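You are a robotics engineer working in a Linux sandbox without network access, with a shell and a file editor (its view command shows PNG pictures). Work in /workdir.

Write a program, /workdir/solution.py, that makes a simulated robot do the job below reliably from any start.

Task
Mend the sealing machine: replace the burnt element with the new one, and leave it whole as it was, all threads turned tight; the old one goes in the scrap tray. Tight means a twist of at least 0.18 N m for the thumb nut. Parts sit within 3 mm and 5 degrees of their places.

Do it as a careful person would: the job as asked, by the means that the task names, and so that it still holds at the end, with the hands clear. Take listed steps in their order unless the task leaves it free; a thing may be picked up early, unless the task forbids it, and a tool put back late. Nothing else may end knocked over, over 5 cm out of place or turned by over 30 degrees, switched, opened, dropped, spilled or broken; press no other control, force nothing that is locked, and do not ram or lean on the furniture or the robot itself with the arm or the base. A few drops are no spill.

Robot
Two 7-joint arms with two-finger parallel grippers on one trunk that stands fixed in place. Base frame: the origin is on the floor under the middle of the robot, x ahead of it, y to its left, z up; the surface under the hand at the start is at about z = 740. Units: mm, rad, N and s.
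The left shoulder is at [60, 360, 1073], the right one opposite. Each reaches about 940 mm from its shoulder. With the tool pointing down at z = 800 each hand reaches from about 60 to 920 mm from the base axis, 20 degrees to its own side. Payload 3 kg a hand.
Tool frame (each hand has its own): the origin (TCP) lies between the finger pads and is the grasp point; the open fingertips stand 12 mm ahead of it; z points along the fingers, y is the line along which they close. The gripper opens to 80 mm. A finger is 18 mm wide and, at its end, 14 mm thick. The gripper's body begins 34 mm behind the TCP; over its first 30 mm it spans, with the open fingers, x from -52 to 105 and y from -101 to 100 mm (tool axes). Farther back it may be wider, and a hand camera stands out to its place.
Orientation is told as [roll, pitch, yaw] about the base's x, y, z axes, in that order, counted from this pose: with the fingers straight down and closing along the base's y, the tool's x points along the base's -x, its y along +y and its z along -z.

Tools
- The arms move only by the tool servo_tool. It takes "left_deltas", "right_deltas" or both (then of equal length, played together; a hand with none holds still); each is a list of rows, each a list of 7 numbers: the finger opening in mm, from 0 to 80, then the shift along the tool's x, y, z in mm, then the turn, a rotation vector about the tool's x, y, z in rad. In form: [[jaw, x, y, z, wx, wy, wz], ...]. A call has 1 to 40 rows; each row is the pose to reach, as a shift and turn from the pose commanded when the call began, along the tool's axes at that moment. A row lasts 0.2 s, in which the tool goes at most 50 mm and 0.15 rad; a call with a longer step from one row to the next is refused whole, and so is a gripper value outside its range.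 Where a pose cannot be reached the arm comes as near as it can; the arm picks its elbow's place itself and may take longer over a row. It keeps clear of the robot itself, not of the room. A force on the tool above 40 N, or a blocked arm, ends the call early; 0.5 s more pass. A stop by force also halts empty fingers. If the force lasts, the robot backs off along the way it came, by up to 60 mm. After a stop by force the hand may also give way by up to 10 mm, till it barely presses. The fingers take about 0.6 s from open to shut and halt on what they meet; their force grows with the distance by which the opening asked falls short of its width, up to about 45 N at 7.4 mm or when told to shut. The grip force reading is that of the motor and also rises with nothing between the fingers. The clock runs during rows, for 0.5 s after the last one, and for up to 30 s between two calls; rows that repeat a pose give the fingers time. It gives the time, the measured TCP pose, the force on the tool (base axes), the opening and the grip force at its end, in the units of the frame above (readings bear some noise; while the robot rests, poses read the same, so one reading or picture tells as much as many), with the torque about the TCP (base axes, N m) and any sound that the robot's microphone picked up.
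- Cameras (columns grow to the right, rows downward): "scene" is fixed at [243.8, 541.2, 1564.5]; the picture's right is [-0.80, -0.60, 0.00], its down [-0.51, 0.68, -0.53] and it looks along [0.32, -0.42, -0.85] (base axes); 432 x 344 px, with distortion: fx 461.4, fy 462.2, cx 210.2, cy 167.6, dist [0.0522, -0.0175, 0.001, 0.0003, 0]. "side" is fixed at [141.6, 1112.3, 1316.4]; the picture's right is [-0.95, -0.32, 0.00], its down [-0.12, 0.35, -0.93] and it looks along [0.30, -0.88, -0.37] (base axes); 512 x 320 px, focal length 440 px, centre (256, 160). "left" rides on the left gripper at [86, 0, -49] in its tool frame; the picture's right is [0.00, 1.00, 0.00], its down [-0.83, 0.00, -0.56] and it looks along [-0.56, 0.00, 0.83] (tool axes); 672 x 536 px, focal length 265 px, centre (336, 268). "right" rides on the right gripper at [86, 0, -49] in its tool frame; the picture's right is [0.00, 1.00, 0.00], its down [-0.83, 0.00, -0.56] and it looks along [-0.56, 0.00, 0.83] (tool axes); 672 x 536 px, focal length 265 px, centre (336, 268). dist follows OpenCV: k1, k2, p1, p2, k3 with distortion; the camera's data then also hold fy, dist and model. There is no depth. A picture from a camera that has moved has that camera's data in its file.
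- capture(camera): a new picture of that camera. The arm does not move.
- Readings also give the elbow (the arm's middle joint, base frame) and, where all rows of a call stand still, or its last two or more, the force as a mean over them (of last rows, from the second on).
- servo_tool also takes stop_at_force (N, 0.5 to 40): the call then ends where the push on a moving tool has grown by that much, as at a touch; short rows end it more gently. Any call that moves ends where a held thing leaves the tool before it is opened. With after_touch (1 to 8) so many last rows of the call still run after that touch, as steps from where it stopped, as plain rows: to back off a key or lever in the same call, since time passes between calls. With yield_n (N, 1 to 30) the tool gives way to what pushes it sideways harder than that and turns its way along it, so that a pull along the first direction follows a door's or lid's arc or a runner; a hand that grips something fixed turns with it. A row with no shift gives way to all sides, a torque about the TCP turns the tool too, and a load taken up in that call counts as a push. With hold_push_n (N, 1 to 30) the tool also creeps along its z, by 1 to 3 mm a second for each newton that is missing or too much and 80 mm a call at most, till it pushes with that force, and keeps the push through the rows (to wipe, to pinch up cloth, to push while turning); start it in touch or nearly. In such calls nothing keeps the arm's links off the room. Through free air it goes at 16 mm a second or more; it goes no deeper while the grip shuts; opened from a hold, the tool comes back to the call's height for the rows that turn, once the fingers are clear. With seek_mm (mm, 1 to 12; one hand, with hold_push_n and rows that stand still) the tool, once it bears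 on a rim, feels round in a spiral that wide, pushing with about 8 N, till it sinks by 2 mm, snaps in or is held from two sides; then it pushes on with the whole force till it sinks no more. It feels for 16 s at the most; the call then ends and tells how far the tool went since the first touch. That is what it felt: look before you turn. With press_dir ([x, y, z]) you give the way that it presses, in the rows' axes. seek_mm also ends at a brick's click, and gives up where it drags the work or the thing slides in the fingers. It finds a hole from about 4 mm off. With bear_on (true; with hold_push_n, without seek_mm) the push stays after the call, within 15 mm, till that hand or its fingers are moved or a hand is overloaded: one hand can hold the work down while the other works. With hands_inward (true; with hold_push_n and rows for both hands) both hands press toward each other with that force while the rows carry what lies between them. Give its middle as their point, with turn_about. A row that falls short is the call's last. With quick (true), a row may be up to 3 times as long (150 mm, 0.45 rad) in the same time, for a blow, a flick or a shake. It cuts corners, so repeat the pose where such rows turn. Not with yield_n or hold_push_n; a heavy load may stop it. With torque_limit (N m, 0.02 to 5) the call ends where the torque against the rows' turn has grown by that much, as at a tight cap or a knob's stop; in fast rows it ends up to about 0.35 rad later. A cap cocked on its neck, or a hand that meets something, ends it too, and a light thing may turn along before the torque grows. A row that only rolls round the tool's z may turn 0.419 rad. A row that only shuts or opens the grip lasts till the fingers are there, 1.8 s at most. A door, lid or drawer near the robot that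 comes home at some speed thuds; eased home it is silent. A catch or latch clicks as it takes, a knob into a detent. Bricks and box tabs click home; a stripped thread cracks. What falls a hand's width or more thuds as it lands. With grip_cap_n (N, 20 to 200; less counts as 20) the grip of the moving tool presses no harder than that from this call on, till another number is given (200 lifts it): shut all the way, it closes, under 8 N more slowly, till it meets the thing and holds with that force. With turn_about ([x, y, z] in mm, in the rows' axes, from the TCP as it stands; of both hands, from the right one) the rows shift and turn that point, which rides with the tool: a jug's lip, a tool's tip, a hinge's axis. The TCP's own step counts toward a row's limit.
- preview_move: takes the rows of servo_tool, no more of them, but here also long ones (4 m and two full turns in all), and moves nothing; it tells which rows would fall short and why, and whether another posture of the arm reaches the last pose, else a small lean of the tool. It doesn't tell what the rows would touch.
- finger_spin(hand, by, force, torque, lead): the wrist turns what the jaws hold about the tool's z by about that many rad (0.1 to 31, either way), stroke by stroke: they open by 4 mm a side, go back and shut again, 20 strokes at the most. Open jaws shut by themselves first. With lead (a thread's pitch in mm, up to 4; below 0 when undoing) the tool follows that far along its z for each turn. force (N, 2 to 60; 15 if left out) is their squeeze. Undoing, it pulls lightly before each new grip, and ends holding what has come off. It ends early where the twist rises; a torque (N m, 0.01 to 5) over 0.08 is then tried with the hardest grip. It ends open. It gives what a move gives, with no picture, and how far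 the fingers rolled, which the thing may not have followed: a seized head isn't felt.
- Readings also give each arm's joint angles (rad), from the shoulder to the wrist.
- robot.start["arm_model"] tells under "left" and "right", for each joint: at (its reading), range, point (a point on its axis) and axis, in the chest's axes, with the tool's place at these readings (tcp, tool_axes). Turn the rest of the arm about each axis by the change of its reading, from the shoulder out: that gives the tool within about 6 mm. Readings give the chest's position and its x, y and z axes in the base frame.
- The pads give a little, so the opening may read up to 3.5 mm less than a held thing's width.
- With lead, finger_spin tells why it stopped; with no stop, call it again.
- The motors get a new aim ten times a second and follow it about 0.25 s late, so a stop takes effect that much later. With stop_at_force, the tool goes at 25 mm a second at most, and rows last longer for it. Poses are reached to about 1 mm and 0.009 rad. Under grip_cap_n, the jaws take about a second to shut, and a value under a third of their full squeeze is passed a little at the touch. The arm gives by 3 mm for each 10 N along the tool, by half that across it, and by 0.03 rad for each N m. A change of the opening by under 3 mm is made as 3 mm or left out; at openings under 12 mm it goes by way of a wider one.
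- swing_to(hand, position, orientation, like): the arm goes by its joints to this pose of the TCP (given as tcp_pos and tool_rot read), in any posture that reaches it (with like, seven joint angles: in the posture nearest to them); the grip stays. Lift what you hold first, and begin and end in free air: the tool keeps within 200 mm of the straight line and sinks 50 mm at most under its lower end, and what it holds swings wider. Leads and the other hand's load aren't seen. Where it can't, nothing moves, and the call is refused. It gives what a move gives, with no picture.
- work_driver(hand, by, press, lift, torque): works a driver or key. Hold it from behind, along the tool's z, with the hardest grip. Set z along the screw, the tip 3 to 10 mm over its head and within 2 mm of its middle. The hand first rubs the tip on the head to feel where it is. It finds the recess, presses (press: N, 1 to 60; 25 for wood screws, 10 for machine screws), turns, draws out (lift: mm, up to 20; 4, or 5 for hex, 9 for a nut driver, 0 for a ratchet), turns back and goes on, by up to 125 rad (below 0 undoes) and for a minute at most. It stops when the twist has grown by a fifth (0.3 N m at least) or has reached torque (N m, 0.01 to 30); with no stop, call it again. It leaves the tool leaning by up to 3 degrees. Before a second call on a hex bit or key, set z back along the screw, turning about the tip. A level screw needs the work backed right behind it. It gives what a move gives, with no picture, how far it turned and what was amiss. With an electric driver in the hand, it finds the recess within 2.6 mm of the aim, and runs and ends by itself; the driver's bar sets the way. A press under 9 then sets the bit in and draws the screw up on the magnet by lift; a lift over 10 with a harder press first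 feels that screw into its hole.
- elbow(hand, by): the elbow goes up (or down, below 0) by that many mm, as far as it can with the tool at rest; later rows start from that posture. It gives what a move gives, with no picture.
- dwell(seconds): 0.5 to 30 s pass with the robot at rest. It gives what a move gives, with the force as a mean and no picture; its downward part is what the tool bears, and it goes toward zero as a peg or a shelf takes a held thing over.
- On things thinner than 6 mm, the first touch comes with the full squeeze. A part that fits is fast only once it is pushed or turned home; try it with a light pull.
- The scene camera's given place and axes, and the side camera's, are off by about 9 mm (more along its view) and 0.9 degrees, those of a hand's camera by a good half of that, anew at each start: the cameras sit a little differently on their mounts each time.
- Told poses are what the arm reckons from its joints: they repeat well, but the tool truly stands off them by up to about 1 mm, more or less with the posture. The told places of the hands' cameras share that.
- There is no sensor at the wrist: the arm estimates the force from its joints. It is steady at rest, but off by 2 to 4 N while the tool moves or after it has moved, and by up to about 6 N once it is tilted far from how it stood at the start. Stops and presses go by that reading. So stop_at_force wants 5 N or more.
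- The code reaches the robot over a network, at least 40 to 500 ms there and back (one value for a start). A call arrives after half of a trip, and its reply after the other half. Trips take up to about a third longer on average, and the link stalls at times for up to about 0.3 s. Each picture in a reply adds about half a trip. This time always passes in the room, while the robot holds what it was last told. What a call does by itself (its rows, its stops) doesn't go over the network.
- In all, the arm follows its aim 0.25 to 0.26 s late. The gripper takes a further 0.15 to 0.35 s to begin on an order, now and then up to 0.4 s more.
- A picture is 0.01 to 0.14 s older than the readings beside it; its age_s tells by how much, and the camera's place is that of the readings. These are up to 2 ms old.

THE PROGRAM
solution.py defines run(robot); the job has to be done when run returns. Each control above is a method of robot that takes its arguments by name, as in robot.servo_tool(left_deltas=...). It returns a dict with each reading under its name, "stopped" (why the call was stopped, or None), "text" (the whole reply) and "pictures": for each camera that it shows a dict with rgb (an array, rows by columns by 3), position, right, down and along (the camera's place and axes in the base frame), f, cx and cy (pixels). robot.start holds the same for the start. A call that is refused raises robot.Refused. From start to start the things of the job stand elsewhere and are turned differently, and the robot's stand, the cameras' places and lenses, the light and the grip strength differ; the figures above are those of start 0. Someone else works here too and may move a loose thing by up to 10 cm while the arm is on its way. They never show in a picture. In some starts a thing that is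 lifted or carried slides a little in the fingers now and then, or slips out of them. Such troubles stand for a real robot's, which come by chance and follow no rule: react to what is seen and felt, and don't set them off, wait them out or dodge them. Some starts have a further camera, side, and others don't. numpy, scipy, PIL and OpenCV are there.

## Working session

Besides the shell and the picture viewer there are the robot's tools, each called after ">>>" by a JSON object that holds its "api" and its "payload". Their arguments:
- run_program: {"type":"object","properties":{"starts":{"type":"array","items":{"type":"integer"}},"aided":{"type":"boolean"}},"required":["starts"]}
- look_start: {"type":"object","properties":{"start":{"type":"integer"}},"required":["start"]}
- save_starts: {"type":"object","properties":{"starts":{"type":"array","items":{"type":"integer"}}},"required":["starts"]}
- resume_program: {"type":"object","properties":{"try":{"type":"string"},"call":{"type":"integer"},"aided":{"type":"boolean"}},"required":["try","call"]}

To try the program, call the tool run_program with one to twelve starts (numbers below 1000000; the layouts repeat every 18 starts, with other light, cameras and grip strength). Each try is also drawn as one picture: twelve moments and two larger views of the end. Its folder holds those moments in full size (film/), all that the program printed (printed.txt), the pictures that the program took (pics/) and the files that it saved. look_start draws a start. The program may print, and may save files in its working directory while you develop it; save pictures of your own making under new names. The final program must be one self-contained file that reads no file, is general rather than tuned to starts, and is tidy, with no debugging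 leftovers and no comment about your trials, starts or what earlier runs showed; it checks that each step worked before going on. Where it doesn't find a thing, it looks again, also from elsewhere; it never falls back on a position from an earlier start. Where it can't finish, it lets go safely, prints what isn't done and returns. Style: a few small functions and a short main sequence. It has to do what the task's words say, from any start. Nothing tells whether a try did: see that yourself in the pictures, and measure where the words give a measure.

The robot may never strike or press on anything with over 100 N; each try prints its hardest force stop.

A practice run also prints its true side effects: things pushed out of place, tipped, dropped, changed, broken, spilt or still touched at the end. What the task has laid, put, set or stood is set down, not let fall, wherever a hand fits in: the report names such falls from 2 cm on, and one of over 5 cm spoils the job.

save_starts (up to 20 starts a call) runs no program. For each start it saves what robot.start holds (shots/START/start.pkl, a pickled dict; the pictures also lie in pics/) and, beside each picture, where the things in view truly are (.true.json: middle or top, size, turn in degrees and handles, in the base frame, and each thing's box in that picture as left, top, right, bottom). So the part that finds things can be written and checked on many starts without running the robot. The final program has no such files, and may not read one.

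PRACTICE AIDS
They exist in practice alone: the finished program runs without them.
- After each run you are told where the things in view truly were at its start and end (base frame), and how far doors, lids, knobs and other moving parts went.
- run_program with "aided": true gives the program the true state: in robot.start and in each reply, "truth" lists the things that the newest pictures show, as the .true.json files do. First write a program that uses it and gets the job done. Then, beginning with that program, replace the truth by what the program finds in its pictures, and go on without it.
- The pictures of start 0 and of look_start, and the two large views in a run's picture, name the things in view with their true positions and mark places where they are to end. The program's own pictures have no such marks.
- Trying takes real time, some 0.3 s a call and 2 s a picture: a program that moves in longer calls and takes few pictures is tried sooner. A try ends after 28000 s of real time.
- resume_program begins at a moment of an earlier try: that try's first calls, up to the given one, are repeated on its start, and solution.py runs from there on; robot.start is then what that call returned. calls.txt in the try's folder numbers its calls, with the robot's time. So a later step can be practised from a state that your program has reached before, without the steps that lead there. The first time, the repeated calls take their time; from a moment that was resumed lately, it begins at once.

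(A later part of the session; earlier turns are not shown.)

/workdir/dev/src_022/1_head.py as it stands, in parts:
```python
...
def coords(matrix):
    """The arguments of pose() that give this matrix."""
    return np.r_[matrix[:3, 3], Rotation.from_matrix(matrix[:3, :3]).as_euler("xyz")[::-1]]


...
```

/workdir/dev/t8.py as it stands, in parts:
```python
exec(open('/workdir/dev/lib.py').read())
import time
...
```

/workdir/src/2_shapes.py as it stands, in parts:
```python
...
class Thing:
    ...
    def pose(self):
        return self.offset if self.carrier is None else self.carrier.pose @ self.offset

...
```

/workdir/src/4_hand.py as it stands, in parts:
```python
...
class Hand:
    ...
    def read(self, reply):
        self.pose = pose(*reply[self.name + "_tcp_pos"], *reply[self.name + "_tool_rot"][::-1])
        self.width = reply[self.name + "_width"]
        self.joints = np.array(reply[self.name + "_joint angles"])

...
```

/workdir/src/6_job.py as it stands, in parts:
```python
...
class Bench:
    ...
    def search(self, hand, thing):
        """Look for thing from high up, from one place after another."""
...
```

```bash
cd /workdir; cat dev/patch.py; cat dev/xd.py; cat dev/lg.py; cat dev/res.sh; cat dev/raw.py; cat dev/lib.py; cat dev/ed.py; cat dev/tb.py
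```

```text
# ---- development logging
import pickle, time, traceback
np.set_printoptions(suppress=True, precision=2, linewidth=200)
_S = np.array([1, 1, 1, 1e3, 1e3, 1e3]); _st = dict(n=0, calls=0, t=0, bench=None)
def _log(*a):
    with open('log.txt', 'a') as f: print(*a, file=f)
def _c(m): return ' '.join(f'{v:.1f}' for v in coords(m)[:3]) + ' | ' + ' '.join(f'{v:.0f}' for v in coords(m)[3:] * 1e3)
class _Robot:
    def __init__(s, r): s.r, s.start, s.Refused = r, r.start, r.Refused
    def servo_tool(s, **k):
        o = s.r.servo_tool(**k); _st['calls'] += 1; _st['t'] = o['time']; h = 'left' if 'left_deltas' in k else 'right'
        x = [l for l in o['text'].split('\n') if not l.startswith(('left', 'right', 'chest', 'time', 'stops so far', 'head pan'))]
        _log(f"  c{_st['calls']} t{o['time']:.0f} {h[0]} n{len(k[h+'_deltas'])}", {a: b for a, b in k.items() if 'deltas' not in a} or '', o[h+'_tcp_pos'], o[h+'_tool_rot'][::-1], 'w', o[h+'_width'], 'F', o[h+'_force'], 'Tz', o[h+'_wrist_torque'][2], 'j3', o[h+'_joint angles'][2], 'ey', round(o[h+'_elbow'][1]), ('X ' + ' '.join(x)[:200]) if ''.join(x) else '')
        return o
    def swing_to(s, **k):
        h = k['hand']
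        try: o = s.r.swing_to(**k)
        except s.Refused as e: _log('!! REFUSED swing', k, e); raise
        _st['calls'] += 1
        x = [l for l in o['text'].split('\n') if not l.startswith(('left', 'right', 'chest', 'time', 'stops so far', 'head pan'))]
        _log(f"  c{_st['calls']} t{o['time']:.0f} {h[0]} swing", o[h+'_tcp_pos'], 'j3', o[h+'_joint angles'][2], 'ey', round(o[h+'_elbow'][1]), ('X ' + ' '.join(x)[:200]) if ''.join(x) else ''); return o
    def finger_spin(s, **k):
        o = s.r.finger_spin(**k); _st['calls'] += 1; h = k['hand']
        x = [l for l in o['text'].split('\n') if not l.startswith(('left', 'right', 'chest', 'time', 'stops so far', 'head pan'))]
        _log(f"  c{_st['calls']} t{o['time']:.0f} {h[0]} spin", o[h+'_tcp_pos'], o[h+'_tool_rot'][2], 'X ' + ' '.join(x)[:200]); return o
    def dwell(s, **k): _st['calls'] += 1; return s.r.dwell(**k)
    def capture(s, **k):
        o = s.r.capture(**k); _st['calls'] += 1; _st['truth'] = o.get('truth'); return o
_look = Hand.look
def look(self):
    v = _look(self); _st['n'] += 1; v.n = _st['n']; b = _st['bench']
    pic = dict(rgb=cv2.imencode('.png', v.rgb)[1], f=v.focal, cx=v.centre[0], cy=v.centre[1], position=v.told[:3, 3], right=v.told[:3, 0], down=v.told[:3, 1], along=v.told[:3, 2])
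    pickle.dump(dict(pic=pic, pose=self.pose, width=self.width, mount=self.mount, cast=self.cast, truth=_st['truth'], hand=self.name, state=_state(b)), open(f'v{v.n}.pkl', 'wb'))
    _log(f"LOOK v{v.n} c{_st['calls']} {self.name}", _c(self.pose)); return v
Hand.look = look
def _all(b): return [b.machine, b.tray, b.rest, *b.parts]
def _state(b):
    return dict(things=[(None if t.carrier is None else t.carrier.name, None if t.offset is None else t.offset.tolist()) for t in _all(b)], grip=b.old.grip.tolist(), astray=[p.astray for p in b.parts], front=[h.front.tolist() for h in b.hands],
                hands=[(h.mount.tolist(), list(map(float, h.cast)), h.bracket.tolist(), float(h.jaw)) for h in b.hands])
_fit = fit
def fit(views, guess, pieces, spread, others=()):
    p, q = _fit(views, guess, pieces, spread, others); view = views[0]
    if spread is FALLEN or (spread is SLID or spread is ASKEW) and q < .6: return p, q
    name = [t.name for t in _all(_st['bench']) if t.solids is pieces[0][1]][-1]
    _log(f"   FIT v{view.n} {name} s{spread[0]:.0f} q{q:.2f} at", _c(p), ' d', _c(inv(guess) @ p)); return p, q
def _traced(name):
    f = getattr(Bench, name)
    def g(self, *a):
        _st['bench'] = self
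        _log(f"== {name} {getattr(a[0], 'name', '') if a else ''} c{_st['calls']} t{_st['t']:.0f} cpu{time.process_time():.0f}")
        if name in ('park', 'scrap', 'refit', 'tighten'): pickle.dump(_state(self), open(f"s{_st['calls']}.pkl", 'wb'))
        try: return f(self, *a)
        except Trouble as e: _log('!! TROUBLE', name, e); raise
        finally:
            if a and isinstance(a[0], Part) and a[0].offset is not None: _log('   ->', name, getattr(a[0].carrier, 'name', None), _c(a[0].offset))
    g.__name__ = name; setattr(Bench, name, g)
for _n in 'survey calibrate park scrap refit take tighten retrieve set_down'.split(): _traced(_n)
_run = run
def run(robot):
    try: _run(_Robot(robot))
    except Exception: _log(traceback.format_exc()); raise
    _log('END', _st['t'], _st['calls'], time.process_time())

# practice only: let go of a carried part now and then, to exercise the recovery
_rng=[None]; _arm={}; _done=set()
_lift=Bench.lift
def lift(self,part,offset):
    if _rng[0] is None: _rng[0]=np.random.default_rng(int(self.machine.pose[0,3]*1000)%100000)
    key=(id(part),part.carrier is None); _arm.clear()
    if key not in _done and not part.astray and _rng[0].random()<CHANCE.get(part.name,.3): _arm.update(part=part,rows=int(_rng[0].integers(8,60)))
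    _done.add(key); return _lift(self,part,offset)
Bench.lift=lift
_play=Hand.play
def play(self,steps,jaws=None,**o):
    p=_arm.get('part')
    if p is None or p.carrier is not self or jaws is not None: return _play(self,steps,jaws,**o)
    n=_arm['rows']
    if n>=len(steps): _arm['rows']-=len(steps); return _play(self,steps,jaws,**o)
    _arm.clear(); steps=list(steps)[:n+3]
    _play(self,steps,[self.jaw]*n+[self.width+8]*(len(steps)-n),**o); self.grip(self.width); self.rise(25); self.grip(0)
    _log('## DROPPED',p.name,_c(self.pose)); raise Trouble('dropped '+p.name)
Hand.play=play
_sf=Bench.spot_fallen
def spot_fallen(self,views,part):
    t0=time.process_time(); r=_sf(self,views,part)
    ts=[t for t in (_st['truth'] or []) if t['name']==part.name and 'centre' in t]
    _log('## FALLEN',r,part.name,f'v{views[0].n}',_c(part.pose@pose(*(part.low+part.high)/2)),'true',[(t['centre'],t['yaw'],t['tilt']) for t in ts],f'{time.process_time()-t0:.0f}s'); return r
Bench.spot_fallen=spot_fallen
import sys,re
# lg.py RUN MODE FROM TO ; modes: s steps, f fits and contacts, a all
run=sys.argv[1]; mode=sys.argv[2] if len(sys.argv)>2 else 'f'; a=int(sys.argv[3]) if len(sys.argv)>3 else 0; b=int(sys.argv[4]) if len(sys.argv)>4 else 10**9
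c=0
for l in open(f'/workdir/runs/{run}/log.txt'):
    l=l.rstrip(); m=re.search(r'\bc(\d+)\b',l)
    if m: c=int(m[1])
    if not a<=c<=b: continue
    if l.startswith('  c'):
        if mode!='a' and not (' X ' in l or 'stop_at' in l or 'hold_push' in l or 'grip_cap' in l): continue
        l=re.sub(r"[\[\],{}']",'',l).replace('stop_at_force:','saf').replace('grip_cap_n:','cap').replace('the force on the tool changed by as much as was asked','touch')
        l=re.sub(r'; the comm.*','',l); l=re.sub(r' Tz \S+ j3 \S+ ey -?\d+','',l); l=re.sub(r'stopped in row (\d+) \(\w+ hand\):',r'r\1',l); l=re.sub(r' t\d+ ',' ',l)[:170]
    if l.startswith('LOOK') and mode!='a': continue
    if mode=='s' and ('FIT' in l or l.startswith('  c')): continue
    m=re.search(r'FIT.* s20 q(\S+)',l)
    if m and float(m[1])<.45: continue
    print(re.sub(' +',' ',l.replace('FIT ','')))
# usage: res.sh statefile skip count [extra.py]
cd /workdir; cat src/[1-6]_*.py dev/patch.py > solution.py; python3 -c "print('STATE =',repr(open('$1','rb').read())); print('SKIP, COUNT = $2, $3')" >> solution.py; cat dev/xr.py $4 >> solution.py; python3 -c "import solution"
import sys,re
run=sys.argv[1]; a,b=int(sys.argv[2]),int(sys.argv[3]); c=0
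for l in open(f'/workdir/runs/{run}/log.txt'):
    m=re.search(r'\bc(\d+)\b',l)
    if m: c=int(m[1])
    if a<=c<=b and l.startswith('  c'):
        l=re.sub(r"[\[\],{}']",'',l.rstrip()); l=re.sub(r'head pan tilt: [-0-9. ]*','',l); l=re.sub(r' F .* Tz \S+','',l); print(re.sub(' +',' ',l)[:230])
import sys,glob,pickle,types
for f in sorted(glob.glob('/workdir/src/[1-6]_*.py')): exec(compile(open(f).read(),f,'exec'))
np.set_printoptions(suppress=True,precision=2,linewidth=170)
S=np.array([1,1,1,1e3,1e3,1e3])
def loadv(f,mount=np.eye(4),w=80,cast=(0,0)):
    d=pickle.load(open('/workdir/runs/'+f+'.pkl','rb'))
    P=d['pose'] if 'pose' in d else np.block([[d['R']@np.diag([-1,1,-1]),d['p'][:,None]],[0,0,0,1]])
    h=types.SimpleNamespace(pose=P,width=d.get('width',w),mount=d.get('mount',mount),cast=np.array(d.get('cast',cast),float))
    if d['pic']['rgb'].ndim<3: d['pic']['rgb']=cv2.imdecode(d['pic']['rgb'],1)
    v=View(d['pic'],h); v.truth=d.get('truth'); v.d=d; return v
def draw(v,bodies,others=(),z=2,crop=True):
    pts=v.project(v.outline(bodies,others)[0])[0]; im=v.rgb[...,::-1]
    lo,hi=(np.maximum(pts.min(0)-12,0).astype(int),np.minimum(pts.max(0)+12,[672,536]).astype(int)) if crop else (np.array([0,0]),np.array([672,536]))
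    im=cv2.resize(im[lo[1]:hi[1],lo[0]:hi[0]],None,fx=z,fy=z,interpolation=cv2.INTER_CUBIC)
    for q in (pts-lo+.5)*z-.5: cv2.circle(im,(int(q[0]*16),int(q[1]*16)),14,(0,255,0),-1,cv2.LINE_AA,4)
    return im[::-1,::-1]
def tile(ims,W=2000,out='/workdir/v.png'):
    rows=[];cur=[];w=0
    for im in ims:
        if w+im.shape[1]>W and cur: rows.append(cur); cur=[]; w=0
        cur.append(im); w+=im.shape[1]
    rows.append(cur); W=max(sum(i.shape[1] for i in r) for r in rows); o_=[]
    for r in rows:
        h=max(i.shape[0] for i in r); o=np.zeros((h,W,3),np.uint8); x=0
        for i in r: o[:i.shape[0],x:x+i.shape[1]]=i; x+=i.shape[1]
        o_.append(o)
    cv2.imwrite(out,np.vstack(o_))
def tr(v,name): return [t for t in v.truth if t['name']==name and 'centre' in t]
WHOLE=[(pose(),MACHINE),(pose(),COVER),(pose(z=2),FRAME),(pose(117,0,5),NUT),(pose(-117,0,5),NUT),(pose(z=13,yaw=np.pi),ARM)]
def fake():
    d={}
    for h in ('left','right'): d.update({h+'_tcp_pos':[400,0,1000],h+'_tool_rot':[0,0,0],h+'_width':80,h+'_wrist_torque':[0,0,0],h+'_joint angles':[0]*7})
    d['pictures']={h:dict(position=[0,0,0],right=[1,0,0],down=[0,1,0],along=[0,0,1]) for h in ('left','right')}
    return types.SimpleNamespace(start=d)
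def allof(b): return [b.machine,b.tray,b.rest,*b.parts]
def restore(b,st):
    who={'left':b.hands[0],'right':b.hands[1],'machine':b.machine,None:None}
    for t,(c,o) in zip(allof(b),st['things']): t.carrier=who[c]; t.offset=None if o is None else np.array(o)
    b.old.grip=np.array(st['grip'])
    for h,(m,c,br,j) in zip(b.hands,st['hands']): h.mount,h.cast,h.bracket,h.jaw=np.array(m),np.array(c),np.array(br),j
def lb(run,n):
    v=loadv(f'{run}/v{n}'); b=Bench(fake()); restore(b,v.d['state']); h=b.hands[v.d['hand']=='right']; h.pose,h.width=v.d['pose'],v.d['width']; v.hand=h; v.n=n; return b,v
def show(b,v,things,z=1,crop=False):
    return draw(v,[(t.pose,t.solids) for t in things],[(t.pose,t.solids) for t in b.known() if t not in things],z=z,crop=crop)
def c(m): return ' '.join(f'{v:.1f}' for v in coords(m)[:3]) + ' | ' + ' '.join(f'{v:.0f}' for v in coords(m)[3:] * 1e3)
def sub(f,a,b):
    f='/workdir/src/'+{'1':'1_head','2':'2_shapes','3':'3_vision','4':'4_hand','5':'5_table','6':'6_job'}[str(f)]+'.py'
    s=open(f).read(); assert s.count(a)==1,(f,a,s.count(a)); open(f,'w').write(s.replace(a,b))
import sys,re,glob
# troubles with the lines before them
n=int(sys.argv[2]) if len(sys.argv)>2 else 3; lim=int(sys.argv[3]) if len(sys.argv)>3 else 99
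for f in sorted(glob.glob(f'/workdir/runs/{sys.argv[1]}/log.txt')):
    L=[l.rstrip() for l in open(f)]; k=0; step=''
    for i,l in enumerate(L):
        if re.match('== (park|scrap|refit|tighten|survey)',l): step=l
        if l.startswith('!!') and not (L[i-1].startswith(('!!','   ->')) ) and k<lim:
            k+=1; print('##',f.split('/')[-2],step[3:],'|',l[11:])
            for x in L[i-n:i]:
                x=re.sub(r"[\[\],{}']",'',x); x=re.sub(r' j3 \S+ ey -?\d+','',x).replace('FIT ','').replace('stop_at_force:','saf').replace('grip_cap_n:','cap').replace('the force on the tool changed by as much as was asked','touch'); x=re.sub(r'; the commanded.*','',x)
                print('  ',re.sub(' +',' ',x)[:170])
```

```bash
cd /workdir; for s in 20 21 26 19 24 33; do echo "== $s"; grep -n "Trying again\|Stopped\|## \|not clear" runs/026_start$s/printed.txt | cut -c1-170 | head -30; done
```

```text
== 20
1:Trying again: dropped thumb nut.
2:Trying again: dropped clamp frame.
3:Trying again: dropped tape cover.
4:Trying again: the press arm does not go down.
5:Trying again: the press arm does not go down.
== 21
1:Trying again: dropped thumb nut.
2:Trying again: the fingers were stopped at the nut.
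3:Trying again: dropped burnt element.
4:Trying again: dropped press arm.
5:Trying again: the press arm does not go down.
6:Trying again: the fingers did not get round the press arm.
7:Trying again: the press arm does not go down.
8:Trying again: the press arm does not go down.
== 26
1:Trying again: dropped burnt element.
2:Trying again: the burnt element is not where it was.
3:Trying again: dropped new element.
4:Trying again: dropped tape cover.
5:Trying again: the tape cover does not sit right.
6:Trying again: dropped clamp frame.
7:Trying again: dropped press arm.
8:Trying again: the fingers did not get round the press arm.
9:Trying again: the press arm does not go down.
10:Trying again: the press arm does not sit right.
11:Trying again: the press arm does not sit right.
12:Trying again: the press arm does not go down.
== 19
1:Trying again: dropped thumb nut.
2:Trying again: dropped clamp frame.
3:Trying again: the clamp frame does not go down.
4:Trying again: the clamp frame does not go down.
5:Trying again: the clamp frame does not go down.
6:Trying again: the clamp frame does not go down.
7:Trying again: the clamp frame does not go down.
8:Trying again: the clamp frame does not go down.
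9:Stopped: the clamp frame does not go down. Not done: park the clamp frame, park the tape cover, scrap the burnt element, refit the new element, refit the tape cover, re
10:Trying again: the clamp frame does not go down.
11:Trying again: the clamp frame does not go down.
12:Trying again: the clamp frame does not go down.
13:Trying again: the clamp frame does not go down.
14:Trying again: the clamp frame does not go down.
15:Trying again: the clamp frame does not go down.
16:Trying again: the clamp frame does not go down.
17:The hands are not clear: the clamp frame does not go down.
== 24
1:Trying again: the machine is not where it was.
2:Trying again: dropped burnt element.
3:Trying again: there is no room for the burnt element.
4:Trying again: there is no room for the burnt element.
5:Trying again: there is no room for the burnt element.
6:Trying again: there is no room for the burnt element.
7:Trying again: there is no room for the burnt element.
8:Trying again: there is no room for the burnt element.
9:Stopped: there is no room for the burnt element. Not done: scrap the burnt element, refit the new element, refit the tape cover, refit the clamp frame, refit the thumb 
10:Trying again: there is no room for the burnt element.
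11:Trying again: there is no room for the burnt element.
12:Trying again: there is no room for the burnt element.
13:Trying again: there is no room for the burnt element.
14:Trying again: there is no room for the burnt element.
15:Trying again: there is no room for the burnt element.
16:Trying again: there is no room for the burnt element.
17:The hands are not clear: there is no room for the burnt element.
== 33
1:Trying again: dropped thumb nut.
2:Trying again: dropped burnt element.
3:Trying again: the fingers cannot get at the burnt element.
4:Trying again: the fingers cannot get at the burnt element.
5:Trying again: the fingers cannot get at the burnt element.
6:Trying again: the fingers cannot get at the burnt element.
7:Trying again: the fingers cannot get at the burnt element.
8:Trying again: the fingers cannot get at the burnt element.
9:Stopped: the fingers cannot get at the burnt element. Not done: scrap the burnt element, refit the new element, refit the tape cover, refit the clamp frame, refit the t
```

```bash
cd /workdir; for s in 20 21 26; do echo "=========== $s"; n=$(grep -n "== refit press arm" runs/026_start$s/log.txt | head -1 | sed 's/.* c\([0-9]*\) .*/\1/'); python3 dev/lg.py 026_start$s f $n | grep -v "s20 q" | grep -i "==\|!!\|hold_push\|saf 6\|press arm s\|->" | cut -c1-150 | head -70; done
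```

```text
=========== 20
 -> tighten machine -117.4 0.2 5.0 | 0 -0 0
== refit press arm c617 t1572 cpu162
== take press arm c625 t1587 cpu162
 v109 press arm s3 q0.99 at 672.2 -397.3 739.7 | 15 -1 -0 d 0.1 -0.0 -0.1 | 0 -0 -0
 v109 press arm s3 q0.99 at 672.3 -397.3 739.7 | 15 -1 -0 d 0.1 0.0 -0.1 | -0 -0 -0
 v110 press arm s3 q0.92 at 672.4 -397.0 739.2 | 12 -2 -0 d 0.1 0.3 -0.4 | -3 -0 -0
 -> take right 5.0 0.0 -25.7 | 0 0 0
== set_down press arm c642 t1616 cpu163
 v111 press arm s2 q0.86 at 587.3 54.0 876.5 | 1015 -13 0 d 0.0 1.0 0.4 | 1 -4 -3
 v112 press arm s2 q0.89 at 587.9 52.9 848.2 | 1015 -2 -4 d 0.1 0.0 0.1 | 1 -1 -0
 c653 r n40 saf 6 585.9 48.0 844.3 1.014 0.019 0.004 w 32.0 F 1.0 -1.4 1.0 X r26 touch
 c654 r n27 hold_push_n: 7 586.2 48.6 843.3 1.011 0.0 0.002 w 32.0 F -2.6 -2.9 5.6
 c655 r n27 hold_push_n: 7 586.3 48.5 842.3 1.012 -0.002 0.004 w 32.0 F -0.3 -3.6 5.1
!! TROUBLE set_down the press arm does not go down
 -> set_down right 5.2 1.0 -25.2 | 1 -5 -3
!! TROUBLE refit the press arm does not go down
 -> refit right 5.2 1.0 -25.2 | 1 -5 -3
== refit press arm c656 t1650 cpu163
== set_down press arm c656 t1650 cpu164
 v113 press arm s2 q0.11 at 679.4 -394.3 875.8 | 97 13 -0 d -0.1 -0.8 1.0 | 7 9 2
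 v113 press arm s8 q0.88 at 676.4 -393.8 875.5 | 88 88 -2 d -3.0 -0.0 0.7 | -1 84 0
 v114 press arm s2 q0.75 at 680.4 -392.9 777.4 | 91 -2 3 d -0.1 -0.1 -0.2 | 0 1 0
 c664 r n40 saf 6 677.0 -394.4 765.0 0.089 -0.084 0.005 w 32.0 F 0.7 -2.8 -0.4 X r34 touch
 -> set_down None 680.2 -393.1 740.0 | 90 0 0
== take press arm c674 t1687 cpu165
 v117 press arm s3 q0.93 at 681.7 -393.5 740.0 | 93 -1 -0 d 1.4 -0.6 -0.0 | 3 -1 -0
 v117 press arm s3 q0.98 at 681.9 -393.5 739.9 | 93 -1 -0 d 0.2 0.0 -0.1 | 0 -0 -0
 v118 press arm s3 q0.93 at 681.8 -393.1 739.4 | 90 -1 -0 d 0.0 0.4 -0.4 | -3 -1 -0
 -> take right 5.0 0.0 -25.5 | 0 0 0
== set_down press arm c687 t1711 cpu166
 v119 press arm s2 q0.88 at 589.5 53.8 872.6 | 1009 3 -5 d 0.1 1.0 0.3 | 1 -1 -3
 v120 press arm s2 q0.87 at 587.9 52.1 849.0 | 1017 1 3 d 0.1 0.0 0.0 | 1 -0 -0
 c701 r n40 saf 6 585.7 47.1 854.3 1.014 0.007 -0.003 w 32.0 F -1.2 -0.5 0.4 X r16 touch
 c702 r n27 hold_push_n: 7 585.8 47.9 841.0 1.009 -0.011 0.002 w 32.0 F -2.1 0.2 4.5
 c703 r n27 hold_push_n: 7 586.0 47.5 840.7 1.01 -0.009 0.0 w 32.0 F -2.0 -3.4 4.1
!! TROUBLE set_down the press arm does not go down
 -> set_down right 5.2 1.0 -25.2 | 1 -2 -3
!! TROUBLE refit the press arm does not go down
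 -> refit right 5.2 1.0 -25.2 | 1 -2 -3
== refit press arm c704 t1746 cpu166
== set_down press arm c704 t1746 cpu167
 v121 press arm s2 q0.29 at 659.5 -380.3 873.1 | 11 18 6 d 0.0 -0.4 0.2 | 10 16 1
 v121 press arm s8 q0.87 at 657.1 -379.9 873.5 | -0 65 5 d -2.4 -0.0 0.6 | -1 63 1
 v121 press arm s8 q0.86 at 656.7 -379.9 873.6 | -0 65 5 d 0.9 -0.0 1.3 | -2 -87 1
 v122 press arm s2 q0.79 at 660.6 -379.4 777.8 | 1 -1 1 d 0.1 0.1 -0.2 | -0 -0 -0
 c714 r n40 saf 6 655.9 -381.5 764.8 0.0 -0.066 0.003 w 32.0 F 1.2 -1.4 -0.7 X r33 touch
 -> set_down None 660.0 -379.8 740.0 | 1 0 0
== take press arm c724 t1786 cpu168
 v125 press arm s3 q0.92 at 660.9 -380.9 739.9 | 3 -0 -0 d 0.9 -1.1 -0.1 | 2 -0 -0
 v125 press arm s3 q0.95 at 661.0 -380.9 739.8 | 3 -1 -0 d 0.1 0.0 -0.1 | -0 -0 -0
 v126 press arm s3 q0.92 at 661.0 -380.5 739.1 | 0 -2 -0 d 0.0 0.5 -0.7 | -3 -1 -0
 -> take right 5.3 0.0 -25.5 | -0 0 -0
== set_down press arm c738 t1811 cpu169
 v127 press arm s2 q0.87 at 588.0 53.2 873.1 | 1009 -6 -6 d 0.1 1.0 0.4 | 1 -4 -3
 v128 press arm s2 q0.88 at 588.6 52.2 848.8 | 1015 5 -2 d 0.1 0.0 0.0 | 0 -0 -0
 c748 r n40 saf 6 585.4 47.2 835.8 1.012 0.002 0.005 w 32.0 F -0.5 -2.4 -1.5 X r35 touch
 -> set_down machine 0.0 0.0 13.0 | 3142 0 0
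 v129 press arm s3 q0.67 at 588.5 52.8 811.0 | 1014 -0 0 d 0.1 -0.6 -0.0 | 1 -0 0
 -> refit machine -0.1 0.6 13.0 | -3140 -0 0
=========== 21
 -> tighten machine -117.4 -2.0 4.9 | 0 -0 0
== refit press arm c620 t1633 cpu96
== take press arm c629 t1650 cpu97
 v107 press arm s3 q0.99 at 599.1 -401.9 739.7 | 13 -1 -0 d 0.1 0.0 -0.1 | 0 -0 -0
 v107 press arm s3 q0.97 at 599.2 -401.9 739.7 | 13 -2 -0 d 0.1 -0.0 -0.1 | -0 -0 -0
 v108 press arm s3 q0.83 at 599.4 -401.3 739.3 | 10 -3 -0 d 0.2 0.6 -0.4 | -3 -1 -0
!! TROUBLE take dropped press arm
 -> take right 4.7 0.0 -25.4 | -0 0 -0
!! TROUBLE refit dropped press arm
 -> refit right 4.7 0.0 -25.4 | -0 0 -0
== refit press arm c649 t1688 cpu97
== retrieve press arm c652 t1694 cpu97
 v110 press arm s3 q0.58 at 601.7 -415.2 746.0 | -13 18 829 d -0.1 -0.1 -0.0 | -0 0 -0
 v113 press arm s2 q0.92 at 601.7 -416.3 878.7 | -11 8 831 d -0.1 -1.4 0.1 | 6 -6 4
== set_down press arm c675 t1768 cpu167
 v114 press arm s2 q0.93 at 580.7 -402.8 871.8 | 5 2 299 d -0.1 0.0 -0.0 | -0 1 0
 v115 press arm s2 q0.93 at 581.8 -402.5 778.0 | 6 -2 292 d -0.2 -0.1 -0.1 | 1 -1 0
 c691 r n40 saf 6 581.9 -405.7 780.3 0.003 0.009 -0.529 w 38.2 F -0.1 0.9 -0.9 X r22 touch
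!! TROUBLE set_down the press arm does not go down
 -> set_down right -0.4 17.4 -22.0 | 1 -9 834
!! TROUBLE retrieve the press arm does not go down
 -> retrieve right -0.4 17.4 -22.0 | 1 -9 834
!! TROUBLE refit the press arm does not go down
 -> refit right -0.4 17.4 -22.0 | 1 -9 834
== refit press arm c692 t1801 cpu168
== set_down press arm c692 t1801 cpu168
 v116 press arm s2 q0.94 at 778.4 -349.2 871.4 | 273 1 294 d -0.2 0.0 0.1 | -1 1 -0
 v117 press arm s2 q0.94 at 778.0 -348.0 777.8 | 275 -1 294 d -0.1 -0.1 -0.0 | 2 -1 1
 c706 r n40 saf 6 780.3 -352.1 770.2 0.276 0.003 -0.538 w 38.2 F -0.1 0.5 -3.5 X r32 touch
 -> set_down None 780.4 -356.2 740.0 | 278 0 0
== take press arm c718 t1851 cpu169
 v120 press arm s3 q0.26 at 779.1 -352.6 740.0 | 256 0 -0 d -0.2 3.8 -0.0 | -22 0 -0
 v120 press arm s3 q0.63 at 781.3 -368.1 742.9 | 270 11 -1 d 0.3 -0.0 0.2 | -0 0 -0
 v121 press arm s3 q0.46 at 781.9 -370.2 742.9 | 268 11 -1 d -0.0 -2.1 0.0 | -1 0 0
 v121 press arm s4 q0.85 at 780.9 -367.3 734.7 | 268 11 -1 d -0.1 0.9 -8.3 | -1 0 -0
!! TROUBLE take the fingers did not get round the press arm
 -> take None 780.9 -367.3 734.7 | 268 11 -1
!! TROUBLE refit the fingers did not get round the press arm
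 -> refit None 780.9 -367.3 734.7 | 268 11 -1
== refit press arm c726 t1868 cpu171
== retrieve press arm c730 t1879 cpu171
 v123 press arm s3 q0.55 at 779.4 -351.4 746.3 | 270 19 840 d -0.6 -0.0 -0.0 | -1 0 0
 v126 press arm s2 q0.94 at 778.9 -350.9 878.5 | 273 16 848 d -0.1 -1.0 -0.5 | 6 1 2
== set_down press arm c753 t1957 cpu230
 v127 press arm s2 q0.94 at 694.6 -370.9 870.3 | 233 -1 -1 d -0.3 -0.1 -0.1 | -0 -0 0
 v128 press arm s2 q0.94 at 694.4 -371.5 778.8 | 235 -6 -1 d -0.2 0.0 0.2 | 1 -5 0
 c764 r n40 saf 6 694.6 -368.5 779.6 0.23 0.005 -0.499 w 38.9 F -0.8 1.0 -1.1 X r24 touch
!! TROUBLE set_down the press arm does not go down
 -> set_down right -0.6 11.3 -26.7 | 3 -7 507
!! TROUBLE retrieve the press arm does not go down
 -> retrieve right -0.6 11.3 -26.7 | 3 -7 507
!! TROUBLE refit the press arm does not go down
 -> refit right -0.6 11.3 -26.7 | 3 -7 507
== refit press arm c765 t1983 cpu231
== set_down press arm c765 t1983 cpu231
 v129 press arm s2 q0.92 at 815.5 -316.6 870.2 | 410 -0 -4 d -0.2 -0.0 -0.1 | -0 0 0
 v130 press arm s2 q0.95 at 816.3 -316.8 778.6 | 410 1 -4 d -0.1 0.0 0.1 | -0 0 0
 c780 r n40 saf 6 815.5 -313.3 769.5 0.394 0.003 -0.503 w 38.9 F -0.7 -0.4 -2.2 X r33 touch
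 -> set_down None 816.5 -316.6 740.0 | 405 0 0
== take press arm c792 t2035 cpu232
 v133 press arm s3 q0.91 at 816.2 -315.9 739.9 | 401 -0 -0 d -0.1 0.7 -0.1 | -3 -0 -0
 v133 press arm s3 q0.96 at 816.2 -315.9 739.8 | 401 -0 -0 d 0.1 0.0 -0.1 | -0 -0 -0
 v134 press arm s3 q0.77 at 816.2 -315.0 739.7 | 399 -2 -0 d 0.3 0.8 -0.1 | -2 -1 -0
 -> take right 5.1 0.0 -25.6 | 0 0 0
== set_down press arm c806 t2064 cpu233
 v135 press arm s2 q0.88 at 603.0 21.5 873.9 | 1428 -2 1 d 0.0 -0.3 0.0 | 3 -1 1
 v136 press arm s2 q0.85 at 605.5 20.8 849.2 | 1428 -0 2 d -0.2 0.0 -0.0 | 0 -0 0
 c821 r n40 saf 6 603.8 16.2 844.5 1.418 0.014 -0.004 w 32.0 F -0.6 1.5 -1.4 X r26 touch
 c822 r n27 hold_push_n: 7 604.4 16.6 841.8 1.419 -0.012 0.0 w 32.0 F 0.5 0.1 3.9
 c823 r n27 hold_push_n: 7 604.3 16.7 841.4 1.419 -0.009 -0.002 w 32.0 F 0.4 0.2 4.1
=========== 26
 -> tighten machine -116.7 -0.6 5.0 | -0 -0 0
== refit press arm c823 t1885 cpu197
== take press arm c831 t1899 cpu198
 v145 press arm s3 q0.91 at 744.7 -380.5 739.7 | 714 -1 -0 d -0.1 0.3 -0.1 | 0 -0 -0
 v145 press arm s3 q0.91 at 744.7 -380.5 739.6 | 714 -1 -0 d 0.0 0.0 -0.1 | 0 -0 -0
 v146 press arm s3 q0.83 at 744.5 -380.5 739.5 | 711 -1 -0 d -0.1 0.1 -0.1 | -3 -0 -0
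 -> take right 5.2 0.0 -25.1 | 0 0 0
== set_down press arm c845 t1924 cpu198
 v147 press arm s2 q0.94 at 479.6 45.3 874.1 | 1010 7 3 d -0.1 0.3 -0.1 | 1 7 -1
 v148 press arm s2 q0.91 at 482.3 44.4 849.0 | 1010 3 -1 d -0.0 0.0 -0.2 | 0 2 -0
!! TROUBLE set_down dropped press arm
 -> set_down right 5.1 0.3 -25.4 | 1 9 -1
!! TROUBLE refit dropped press arm
 -> refit right 5.1 0.3 -25.4 | 1 9 -1
== refit press arm c857 t1941 cpu199
== retrieve press arm c860 t1947 cpu199
 v150 press arm s3 q0.55 at 492.1 40.7 863.2 | 1001 72 -2770 d 0.0 0.0 -0.0 | -0 -0 0
 v153 press arm s2 q0.91 at 491.3 41.4 922.7 | 1003 80 -2769 d 0.0 -0.6 0.0 | 2 2 2
== set_down press arm c885 t2018 cpu253
 v154 press arm s2 q0.90 at 741.8 -352.2 915.6 | 1077 7 -2228 d 0.0 0.0 -0.1 | -0 -1 -0
 v155 press arm s2 q0.89 at 742.7 -353.1 819.0 | 1078 1 -2232 d 0.0 -0.0 -0.0 | -0 0 0
 c898 r n40 saf 6 724.7 -344.6 767.8 1.079 -0.005 0.543 w 38.1 F -1.1 -1.6 -0.1 X r31 touch
 -> set_down None 725.9 -344.9 740.0 | 1079 0 0
 -> retrieve None 725.9 -344.9 740.0 | 1079 0 0
== take press arm c908 t2062 cpu254
 v158 press arm s3 q0.47 at 726.5 -345.4 740.1 | 1075 0 0 d -0.2 -0.8 0.1 | -4 0 0
 v159 press arm s3 q0.52 at 742.5 -316.1 741.7 | 1077 10 -0 d 0.1 0.0 0.1 | 0 0 0
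 v159 press arm s3 q0.64 at 746.5 -308.6 742.3 | 1077 10 -0 d 0.2 0.0 0.0 | 0 0 -0
 v160 press arm s3 q0.42 at 747.9 -309.4 742.3 | 1076 10 -0 d -0.0 -1.5 -0.0 | -0 -0 0
 v160 press arm s4 q0.66 at 745.5 -308.4 734.7 | 1073 1 -1 d -0.2 1.1 -7.6 | -3 -9 -1
!! TROUBLE take the fingers did not get round the press arm
 -> take None 745.5 -308.4 734.7 | 1073 1 -1
!! TROUBLE refit the fingers did not get round the press arm
 -> refit None 745.5 -308.4 734.7 | 1073 1 -1
== refit press arm c918 t2078 cpu257
== retrieve press arm c922 t2087 cpu258
 v162 press arm s3 q0.54 at 721.8 -316.0 746.5 | 1077 17 889 d -1.3 -0.0 -0.0 | -0 -0 0
 v165 press arm s2 q0.86 at 720.7 -315.4 880.1 | 1078 14 891 d 0.0 -0.4 0.0 | 2 -1 1
== set_down press arm c943 t2153 cpu310
 v166 press arm s2 q0.86 at 626.4 -167.5 872.0 | 2815 -1 2 d -0.0 0.1 0.2 | 1 -4 -0
 v167 press arm s2 q0.88 at 628.3 -167.4 778.0 | 2816 -1 2 d -0.0 -0.0 -0.1 | -0 1 0
 c957 r n40 saf 6 627.1 -169.7 781.7 2.812 0.007 -0.53 w 38.9 F -2.0 -1.8 -0.6 X r22 touch
!! TROUBLE set_down the press arm does not go down
 -> set_down right -0.0 12.3 -25.6 | 0 -5 534
!! TROUBLE retrieve the press arm does not go down
 -> retrieve right -0.0 12.3 -25.6 | 0 -5 534
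!! TROUBLE refit the press arm does not go down
 -> refit right -0.0 12.3 -25.6 | 0 -5 534
== refit press arm c958 t2185 cpu310
== set_down press arm c958 t2185 cpu311
 v168 press arm s2 q0.86 at 631.1 -157.1 872.1 | 2763 1 3 d -0.0 0.0 0.0 | 1 -1 0
 v169 press arm s2 q0.87 at 632.6 -156.4 778.0 | 2756 -2 4 d -0.0 -0.0 -0.1 | -0 0 0
 c970 r n40 saf 6 631.1 -158.2 768.5 2.753 0.005 -0.539 w 38.9 F -2.9 0.1 -0.7 X r34 touch
 -> set_down None 632.6 -156.9 740.0 | 2758 0 0
== take press arm c981 t2228 cpu312
 v172 press arm s3 q0.67 at 633.1 -156.3 739.9 | 2753 -0 0 d -0.2 -0.7 -0.1 | -5 -0 0
 v172 press arm s3 q0.70 at 633.2 -156.4 739.7 | 2753 -0 0 d -0.1 -0.0 -0.1 | -0 -0 0
 v173 press arm s3 q0.78 at 633.1 -156.7 739.3 | 2759 -2 0 d -0.1 0.4 -0.4 | 6 -2 -0
 -> take right 4.9 0.0 -25.9 | 0 0 0
== set_down press arm c996 t2255 cpu312
 v174 press arm s2 q0.87 at 482.2 45.1 873.1 | 1014 2 -4 d -0.0 0.2 0.2 | 1 2 -1
 v175 press arm s2 q0.84 at 482.8 45.0 849.0 | 1005 1 -4 d -0.0 0.0 -0.1 | 0 1 -0
 c1006 r n40 saf 6 479.9 40.5 836.0 1.005 -0.003 0.002 w 31.9 F -0.4 -3.0 -0.6 X r34 touch
 -> set_down machine 0.0 -0.0 13.0 | 3142 0 0
 v176 press arm s3 q0.48 at 481.7 45.2 811.2 | 1008 1 -0 d 0.1 1.1 0.2 | 1 1 -0
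 v176 press arm s4 q0.74 at 481.4 43.6 806.6 | 1006 40 -1 d -1.5 0.5 -4.4 | -1 40 -1
!! TROUBLE refit the press arm does not sit right
 -> refit machine 1.5 -0.5 8.6 | 3140 40 -1
== refit press arm c1011 t2280 cpu313
== take press arm c1019 t2293 cpu314
```

```bash
cd /workdir; cat > dev/ih.py <<'E'
import sys,re,glob,pickle
exec(open('/workdir/dev/lib.py').read())
for f in sorted(glob.glob(f'/workdir/runs/{sys.argv[1]}/log.txt')):
    L=[l.rstrip() for l in open(f)]; out={'left':[], 'right':[]}; ins=[]; mode=None; hand=None; cur=None
    for i,l in enumerate(L):
        if l.startswith('== '): mode=l.split()[1]; k=0; nm=l.split()[3] if len(l.split())>3 else ''
        if l.startswith('LOOK'): hand=l.split()[3]; v=[float(x) for x in l.replace('|','').split()[4:]]; H=pose(*v[:3],*np.array(v[3:])/1e3); k+=1
        m=re.search(r'FIT v\d+ (.*) s2 q(\S+) at (.*?)  d',l)
        if m and mode=='set_down' and k==2 and float(m[2])>.6:
            v=[float(x) for x in m[3].replace('|','').split()]; o=coords(inv(H)@pose(*v[:3],*np.array(v[3:])/1e3))
            out[hand].append(f"{nm[:2]}{o[1]:+.1f}/{o[3]*1e3:+.0f}")
        if 'stop_at_force\': 6' in l and nm=='arm':
            z=float(re.search(r'\} \[(.*?)\]',l)[1].split(',')[2])
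            if z>820: ins.append(z)
    print(f.split('/')[-2],'R',*out['right'][:7],'| L',*out['left'][:8],'| ins',*ins)
E
python3 dev/ih.py '02[2346]*'
```

```text
022_start0 R | L | ins
022_start1 R | L | ins 835.6
022_start2 R | L | ins 838.5
022_start3 R | L | ins 837.0
022_start5 R | L | ins 840.8
022_start6 R | L | ins 844.7 843.8
022_start7 R | L | ins 842.8 836.1
022_start8 R | L | ins 836.1
023_start0 R | L | ins 843.4 835.9 843.6 841.6 843.0
023_start10 R | L | ins
023_start11 R | L | ins
023_start12 R | L | ins 839.1
023_start4 R | L | ins 835.7
023_start9 R | L | ins 843.5
024_start13 R ar-0.2/+6 nu-0.0/+0 el-0.2/+3 nu-0.2/+1 ar+0.0/+6 ar+0.1/+8 ar+0.1/+7 | L nu-0.0/-0 fr+0.2/-0 co+0.1/+3 el-0.4/+1 el+0.1/-1 co+0.0/+3 fr+0.1/+3 nu+0.1/-0 | ins 844.6 844.8 843.7 843.2 844.1 845.1 844.9 844.8 845.1 844.4 836.5
024_start14 R ar+0.1/+0 nu+0.1/-0 el+0.2/-1 nu-0.0/+0 ar+0.1/+1 | L nu-0.0/+0 fr-0.0/+1 co-0.1/+0 el-0.1/+2 co-0.2/+4 nu-0.1/-0 | ins 844.0 844.4 843.8 844.2 843.9
024_start15 R | L | ins
024_start16 R ar+0.1/+4 nu-0.1/-0 el-0.1/+5 nu+0.1/-0 ar-0.2/+3 | L nu+0.4/+0 fr+0.8/+6 co+0.5/+2 el+0.4/+2 co+0.4/+6 fr+0.3/-6 nu+0.4/-0 | ins 835.9
024_start17 R ar+0.3/+3 nu+0.2/-0 el+0.0/-0 nu+0.2/-0 ar+0.2/+3 | L nu-0.8/+0 fr-0.6/+1 co-0.8/-7 el-0.9/-7 co-0.9/-13 fr-0.6/+2 nu-0.8/+0 | ins 835.8
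024_start27 R ar-0.6/+2 nu-0.5/-0 el-0.9/+6 nu-0.6/-0 ar-0.6/+4 ar-0.5/+4 | L fr-0.8/-3 co-0.7/-5 el-0.7/-7 co-0.5/-4 | ins 838.9 835.9
026_start19 R ar-0.2/+0 nu-0.3/-0 | L nu-0.4/-0 fr-2.8/-20 fr-2.7/-19 fr-2.6/-16 fr-2.6/-17 fr-2.5/-17 fr-2.5/-13 fr-2.3/-12 | ins
026_start20 R ar+1.0/-1 nu+1.0/+0 el+0.7/-2 nu+0.8/-0 ar+1.1/+1 ar+0.8/-0 ar+1.0/+2 | L nu+0.4/+0 fr+0.3/-2 co+0.3/-1 el+0.3/-1 co+0.4/+2 fr+0.4/+2 nu+0.2/+0 | ins 844.3 854.3 835.8
026_start21 R ar-0.5/+2 nu-0.4/+0 el-0.5/+2 nu-0.3/-0 ar+17.4/+1 ar+17.4/+1 ar+11.3/+3 | L nu-1.2/-0 fr-1.1/+7 co-1.3/+2 el-1.4/-1 co-1.2/+1 fr-1.1/+7 nu-1.1/+0 | ins 844.5 835.6
026_start24 R ar-0.1/+3 nu-0.1/-0 | L nu-0.3/-0 fr-0.3/-0 co-0.4/-2 | ins
026_start26 R ar+0.2/-1 nu+0.1/+0 el+0.1/+0 el+0.1/+1 nu+0.2/-0 ar+0.2/+1 ar-8.4/-1 | L nu-0.0/+0 fr-0.2/+0 co-0.4/+2 el-0.3/+4 el-0.3/+3 co-0.3/+4 co-0.4/+1 fr-0.3/+6 | ins 836.0 837.1 842.6 835.6
026_start33 R ar-0.4/+1 nu-0.6/-0 nu-0.6/+0 | L nu-0.2/+0 fr-0.2/+4 co-0.3/+4 | ins
```

```bash
cd /workdir; python3 dev/tb.py 026_start21 14 2 | tail -16; echo; grep -n "above 40\|over 40\|force on the tool\b.*N" runs/026_start26/log.txt | grep -v "as much as was asked" | cut -c1-330; echo; python3 dev/tb.py 026_start19 12 3 | tail -14; python3 dev/tb.py 026_start24 8 1
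```

```text
   ## DROPPED thumb nut 410.6 -131.4 895.2 | 1606 2 -2
## 026_start21 park thumb nut c133 t376 cpu40 | take the fingers were stopped at the nut
    c138 t386 l n4 626.9 136.2 880.0 -1.731 0.002 0.004 w 45.0 F -0.1 -0.7 1.6 Tz -0.13
    c139 t387 l n3 626.9 134.9 861.6 -1.74 -0.003 -0.003 w 45.0 F 0.7 -0.2 0.2 Tz -0.07
    c140 t390 l n10 saf 8 627.6 135.1 823.5 -1.731 0.002 0.004 w 45.0 F 1.8 -0.6 0.4 Tz -0.07
   LOOK v31 c141 left 627.7 134.3 823.9 | -1731 -1 3
    v31 thumb nut s3 q0.73 at 626.7 134.0 800.5 | -1735 6 0 d 1.3 -0.3 0.1 | -0 0 0
    c142 t392 l n3 626.4 134.4 823.5 -1.74 0.002 0.003 w 45.0 F 1.5 0.1 0.4 Tz -0.05
    c143 t393 l n3 626.5 134.4 823.5 -1.731 0.002 0.003 w 45.0 F 0.6 0.3 0.4 Tz -0.05
    c144 t394 l n3 626.7 133.2 823.5 -1.74 0.002 0.003 w 45.0 F 1.1 -0.2 -0.7 Tz -0.09
    c145 t396 l n3 626.5 134.0 823.7 -1.731 0.002 0.003 w 45.0 F 1.1 0.5 0.0 Tz -0.04
    c146 t397 l n2 cap 200 626.5 134.0 823.7 -1.731 0.002 0.003 w 33.0 F 1.1 0.8 0.1 Tz -0.04
    c147 t400 l n7 626.9 133.8 822.9 -1.188 0.0 -0.004 w 33.0 F 1.2 -0.4 1.1 Tz -0.01
    c148 t414 l n40 cap 200 628.3 134.7 822.9 -1.185 -0.002 -0.002 w 24.2 F 3.9 0.9 2.1 Tz -0.11
    c149 t428 l n40 cap 200 628.5 134.0 823.0 -1.18 0.0 -0.006 w 24.7 F 4.7 -1.9 0.5 Tz -0.16
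    c150 t439 l n40 cap 200 628.1 136.0 822.8 -2.286 -0.002 0.0 w 32.2 F -0.3 -0.3 1.3 Tz -0.05 X stopped in row 28 (left hand): the force on the tool passed its limit at 40

445:  c287 t697 r n16 {'stop_at_force': 8} [456.8, -435.1, 761.4] [-0.878, -0.001, -0.003] w 33.0 F [-1.9, 0.3, 3.4] Tz 0.09 j3 -0.054 ey -384 X stopped in row 14 (right hand): the force on the tool passed its limit at 40 N (the readings are from after the stop); the commanded pose is now the measured one

   ## DROPPED clamp frame 445.8 95.6 924.5 | -1241 0 3
## 026_start19 park clamp frame c208 t556 cpu50 | set_down the clamp frame does not go down
    v41 clamp frame s6 q0.61 at 463.4 -11.8 889.1 | -1146 42 -450 d -2.0 -2.5 7.6 | -18 -45 -227
   == set_down clamp frame c238 t629 cpu75
    c239 t635 l n15 436.7 584.9 899.4 -1.337 0.048 0.251 w 48.3 F 0.2 -0.7 -1.6 Tz -0.04
    c240 t637 l swing 436.8 585.2 899.4
   LOOK v42 c241 left 437.3 584.9 899.9 | -1335 46 252
    v42 clamp frame s2 q0.80 at 449.3 528.8 891.8 | -1368 1 -1 d -0.3 0.2 -0.1 | 3 6 -1
    c242 t643 l n27 saf 10 434.0 583.9 774.2 -1.337 0.048 0.251 w 48.3 F 0.0 -1.2 -0.5 Tz 0.11
   LOOK v43 c243 left 434.4 583.7 774.3 | -1335 46 252
    v43 clamp frame s2 q0.76 at 446.4 527.6 766.1 | -1367 2 -1 d 0.1 -0.0 -0.1 | 1 1 -1
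    c244 t645 l n4 saf 10 435.2 583.9 769.1 -1.337 0.048 0.251 w 48.3 F 0.1 1.2 -0.2 Tz -0.01
    c245 t648 l n32 saf 6 434.8 584.1 761.8 -1.337 0.048 0.251 w 48.3 F 0.8 -0.4 0.1 Tz 0.08 X stopped in row 11 (left hand): touch
    c246 t650 l n7 434.6 583.9 780.6 -1.337 0.048 0.251 w 48.3 F 0.1 -0.5 -2.0 Tz 0.05
## 026_start24 survey  c0 t0 cpu1 | calibrate the machine is not where it was
    v9 machine s3 q0.15 at 594.2 9.1 798.0 | -1925 0 0 d -1.2 2.2 -0.0 | -15 0 0
    v9 machine s20 q0.21 at 571.5 -81.1 798.0 | 1222 -6 -3 d -3.2 -7.5 -0.0 | 22 -6 -3
    v9 machine s20 q0.29 at 590.3 -31.5 800.0 | -1918 4 -8 d -10.2 6.7 2.0 | 24 4 -8
    v9 machine s20 q0.24 at 587.1 -39.4 799.0 | 1241 13 -2 d 2.3 -6.0 1.0 | 41 13 -2
    v9 machine s20 q0.40 at 600.7 0.5 797.6 | -1908 -9 11 d -4.8 3.8 -0.4 | 34 -9 11
    v9 machine s20 q0.26 at 564.6 -101.6 799.7 | 1219 -8 12 d 7.5 -8.8 1.7 | 19 -8 12
    v9 machine s20 q0.31 at 572.8 -79.3 799.3 | -1917 -0 -1 d 8.4 8.0 1.3 | 25 -0 -1
    v9 machine s20 q0.37 at 599.7 1.0 796.6 | -1920 7 -1 d 5.7 7.9 -1.3 | 5 7 -1
```

```bash
cd /workdir; grep -h "## FALLEN" runs/026_start*/log.txt | cut -c1-220 | uniq | head -50
```

```text
## FALLEN True thumb nut v21 405.4 -210.3 746.8 | 2 8 7 true [([417.0, 49.0, 809.0], -66.0, 0), ([405.0, -210.0, 746.0], 76.0, 0)] 8s
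## FALLEN True clamp frame v38 466.2 -12.6 802.0 | 2000 -89 220 true [([465.0, -12.0, 813.0], -67.0, 25)] 22s
## FALLEN True thumb nut v22 691.1 -135.9 746.7 | 1344 -13 -47 true [([649.0, 150.0, 809.0], -122.0, 0), ([691.0, -137.0, 746.0], 31.0, 0)] 5s
## FALLEN True clamp frame v40 547.7 609.5 745.1 | 1910 -3 -7 true [([548.0, 609.0, 745.0], -71.0, 0)] 44s
## FALLEN True tape cover v52 736.0 324.3 747.4 | 1441 -6 -11 true [([737.0, 324.0, 746.0], -98.0, 0)] 32s
## FALLEN True thumb nut v22 409.6 -129.1 746.7 | 3 -15 17 true [([628.0, 137.0, 809.0], -99.0, 0), ([409.0, -128.0, 746.0], 62.0, 0)] 6s
## FALLEN True burnt element v54 608.9 21.0 802.7 | 1418 5 -0 true [([608.0, 22.0, 802.0], -99.0, 0)] 18s
## FALLEN True press arm v110 588.4 -436.7 766.1 | -13 18 829 true [([587.0, -430.0, 761.0], 179.0, 51)] 69s
## FALLEN True press arm v123 772.7 -376.0 766.2 | 270 19 840 true [([770.0, -370.0, 761.0], -165.0, 51)] 57s
## FALLEN True burnt element v50 551.8 -324.2 749.4 | 238 3 -27 true [([553.0, -323.0, 748.0], -166.0, 0)] 9s
## FALLEN True burnt element v45 515.8 -280.3 748.2 | 2621 3 6 true [([517.0, -280.0, 748.0], -30.0, 0)] 11s
## FALLEN True new element v67 562.6 286.4 760.5 | 176 6 -25 true [([562.0, 287.0, 760.0], 10.0, 0)] 21s
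## FALLEN True tape cover v85 435.5 164.6 746.9 | 1507 7 3 true [([436.0, 165.0, 746.0], -94.0, 0)] 47s
## FALLEN True clamp frame v110 458.7 567.7 745.9 | -1280 -6 7 true [([459.0, 567.0, 745.0], -74.0, 0)] 38s
## FALLEN True press arm v150 474.9 33.6 836.8 | 1001 72 -2770 true [([476.0, 34.0, 841.0], -123.0, 24)] 53s
## FALLEN True press arm v162 735.7 -338.3 765.2 | 1077 17 889 true [([721.0, -357.0, 761.0], -118.0, 51)] 51s
## FALLEN True thumb nut v23 655.7 -128.9 746.3 | 2187 12 -35 true [([746.0, 87.0, 809.0], -141.0, 0), ([655.0, -128.0, 746.0], 92.0, 0)] 8s
## FALLEN True burnt element v52 578.5 -119.5 743.0 | 458 53 124 true [([579.0, -119.0, 744.0], -154.0, 180)] 12s
## FALLEN True burnt element v56 579.4 -119.3 743.7 | 461 7 32 true [([579.0, -119.0, 744.0], -154.0, 180)] 14s
## FALLEN True burnt element v60 579.5 -119.4 744.1 | 460 5 23 true [([579.0, -119.0, 744.0], -154.0, 180)] 16s
## FALLEN True burnt element v64 574.1 -122.0 745.0 | 459 3 22 true [([579.0, -119.0, 744.0], -154.0, 180)] 16s
## FALLEN True burnt element v68 579.7 -119.5 745.6 | 457 -16 4 true [([579.0, -119.0, 744.0], -154.0, 180)] 18s
## FALLEN True burnt element v72 579.2 -119.5 744.5 | 460 1 19 true [([579.0, -119.0, 744.0], -154.0, 180)] 18s
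## FALLEN True burnt element v76 579.3 -119.4 744.3 | 460 6 21 true [([579.0, -119.0, 744.0], -154.0, 180)] 18s
```

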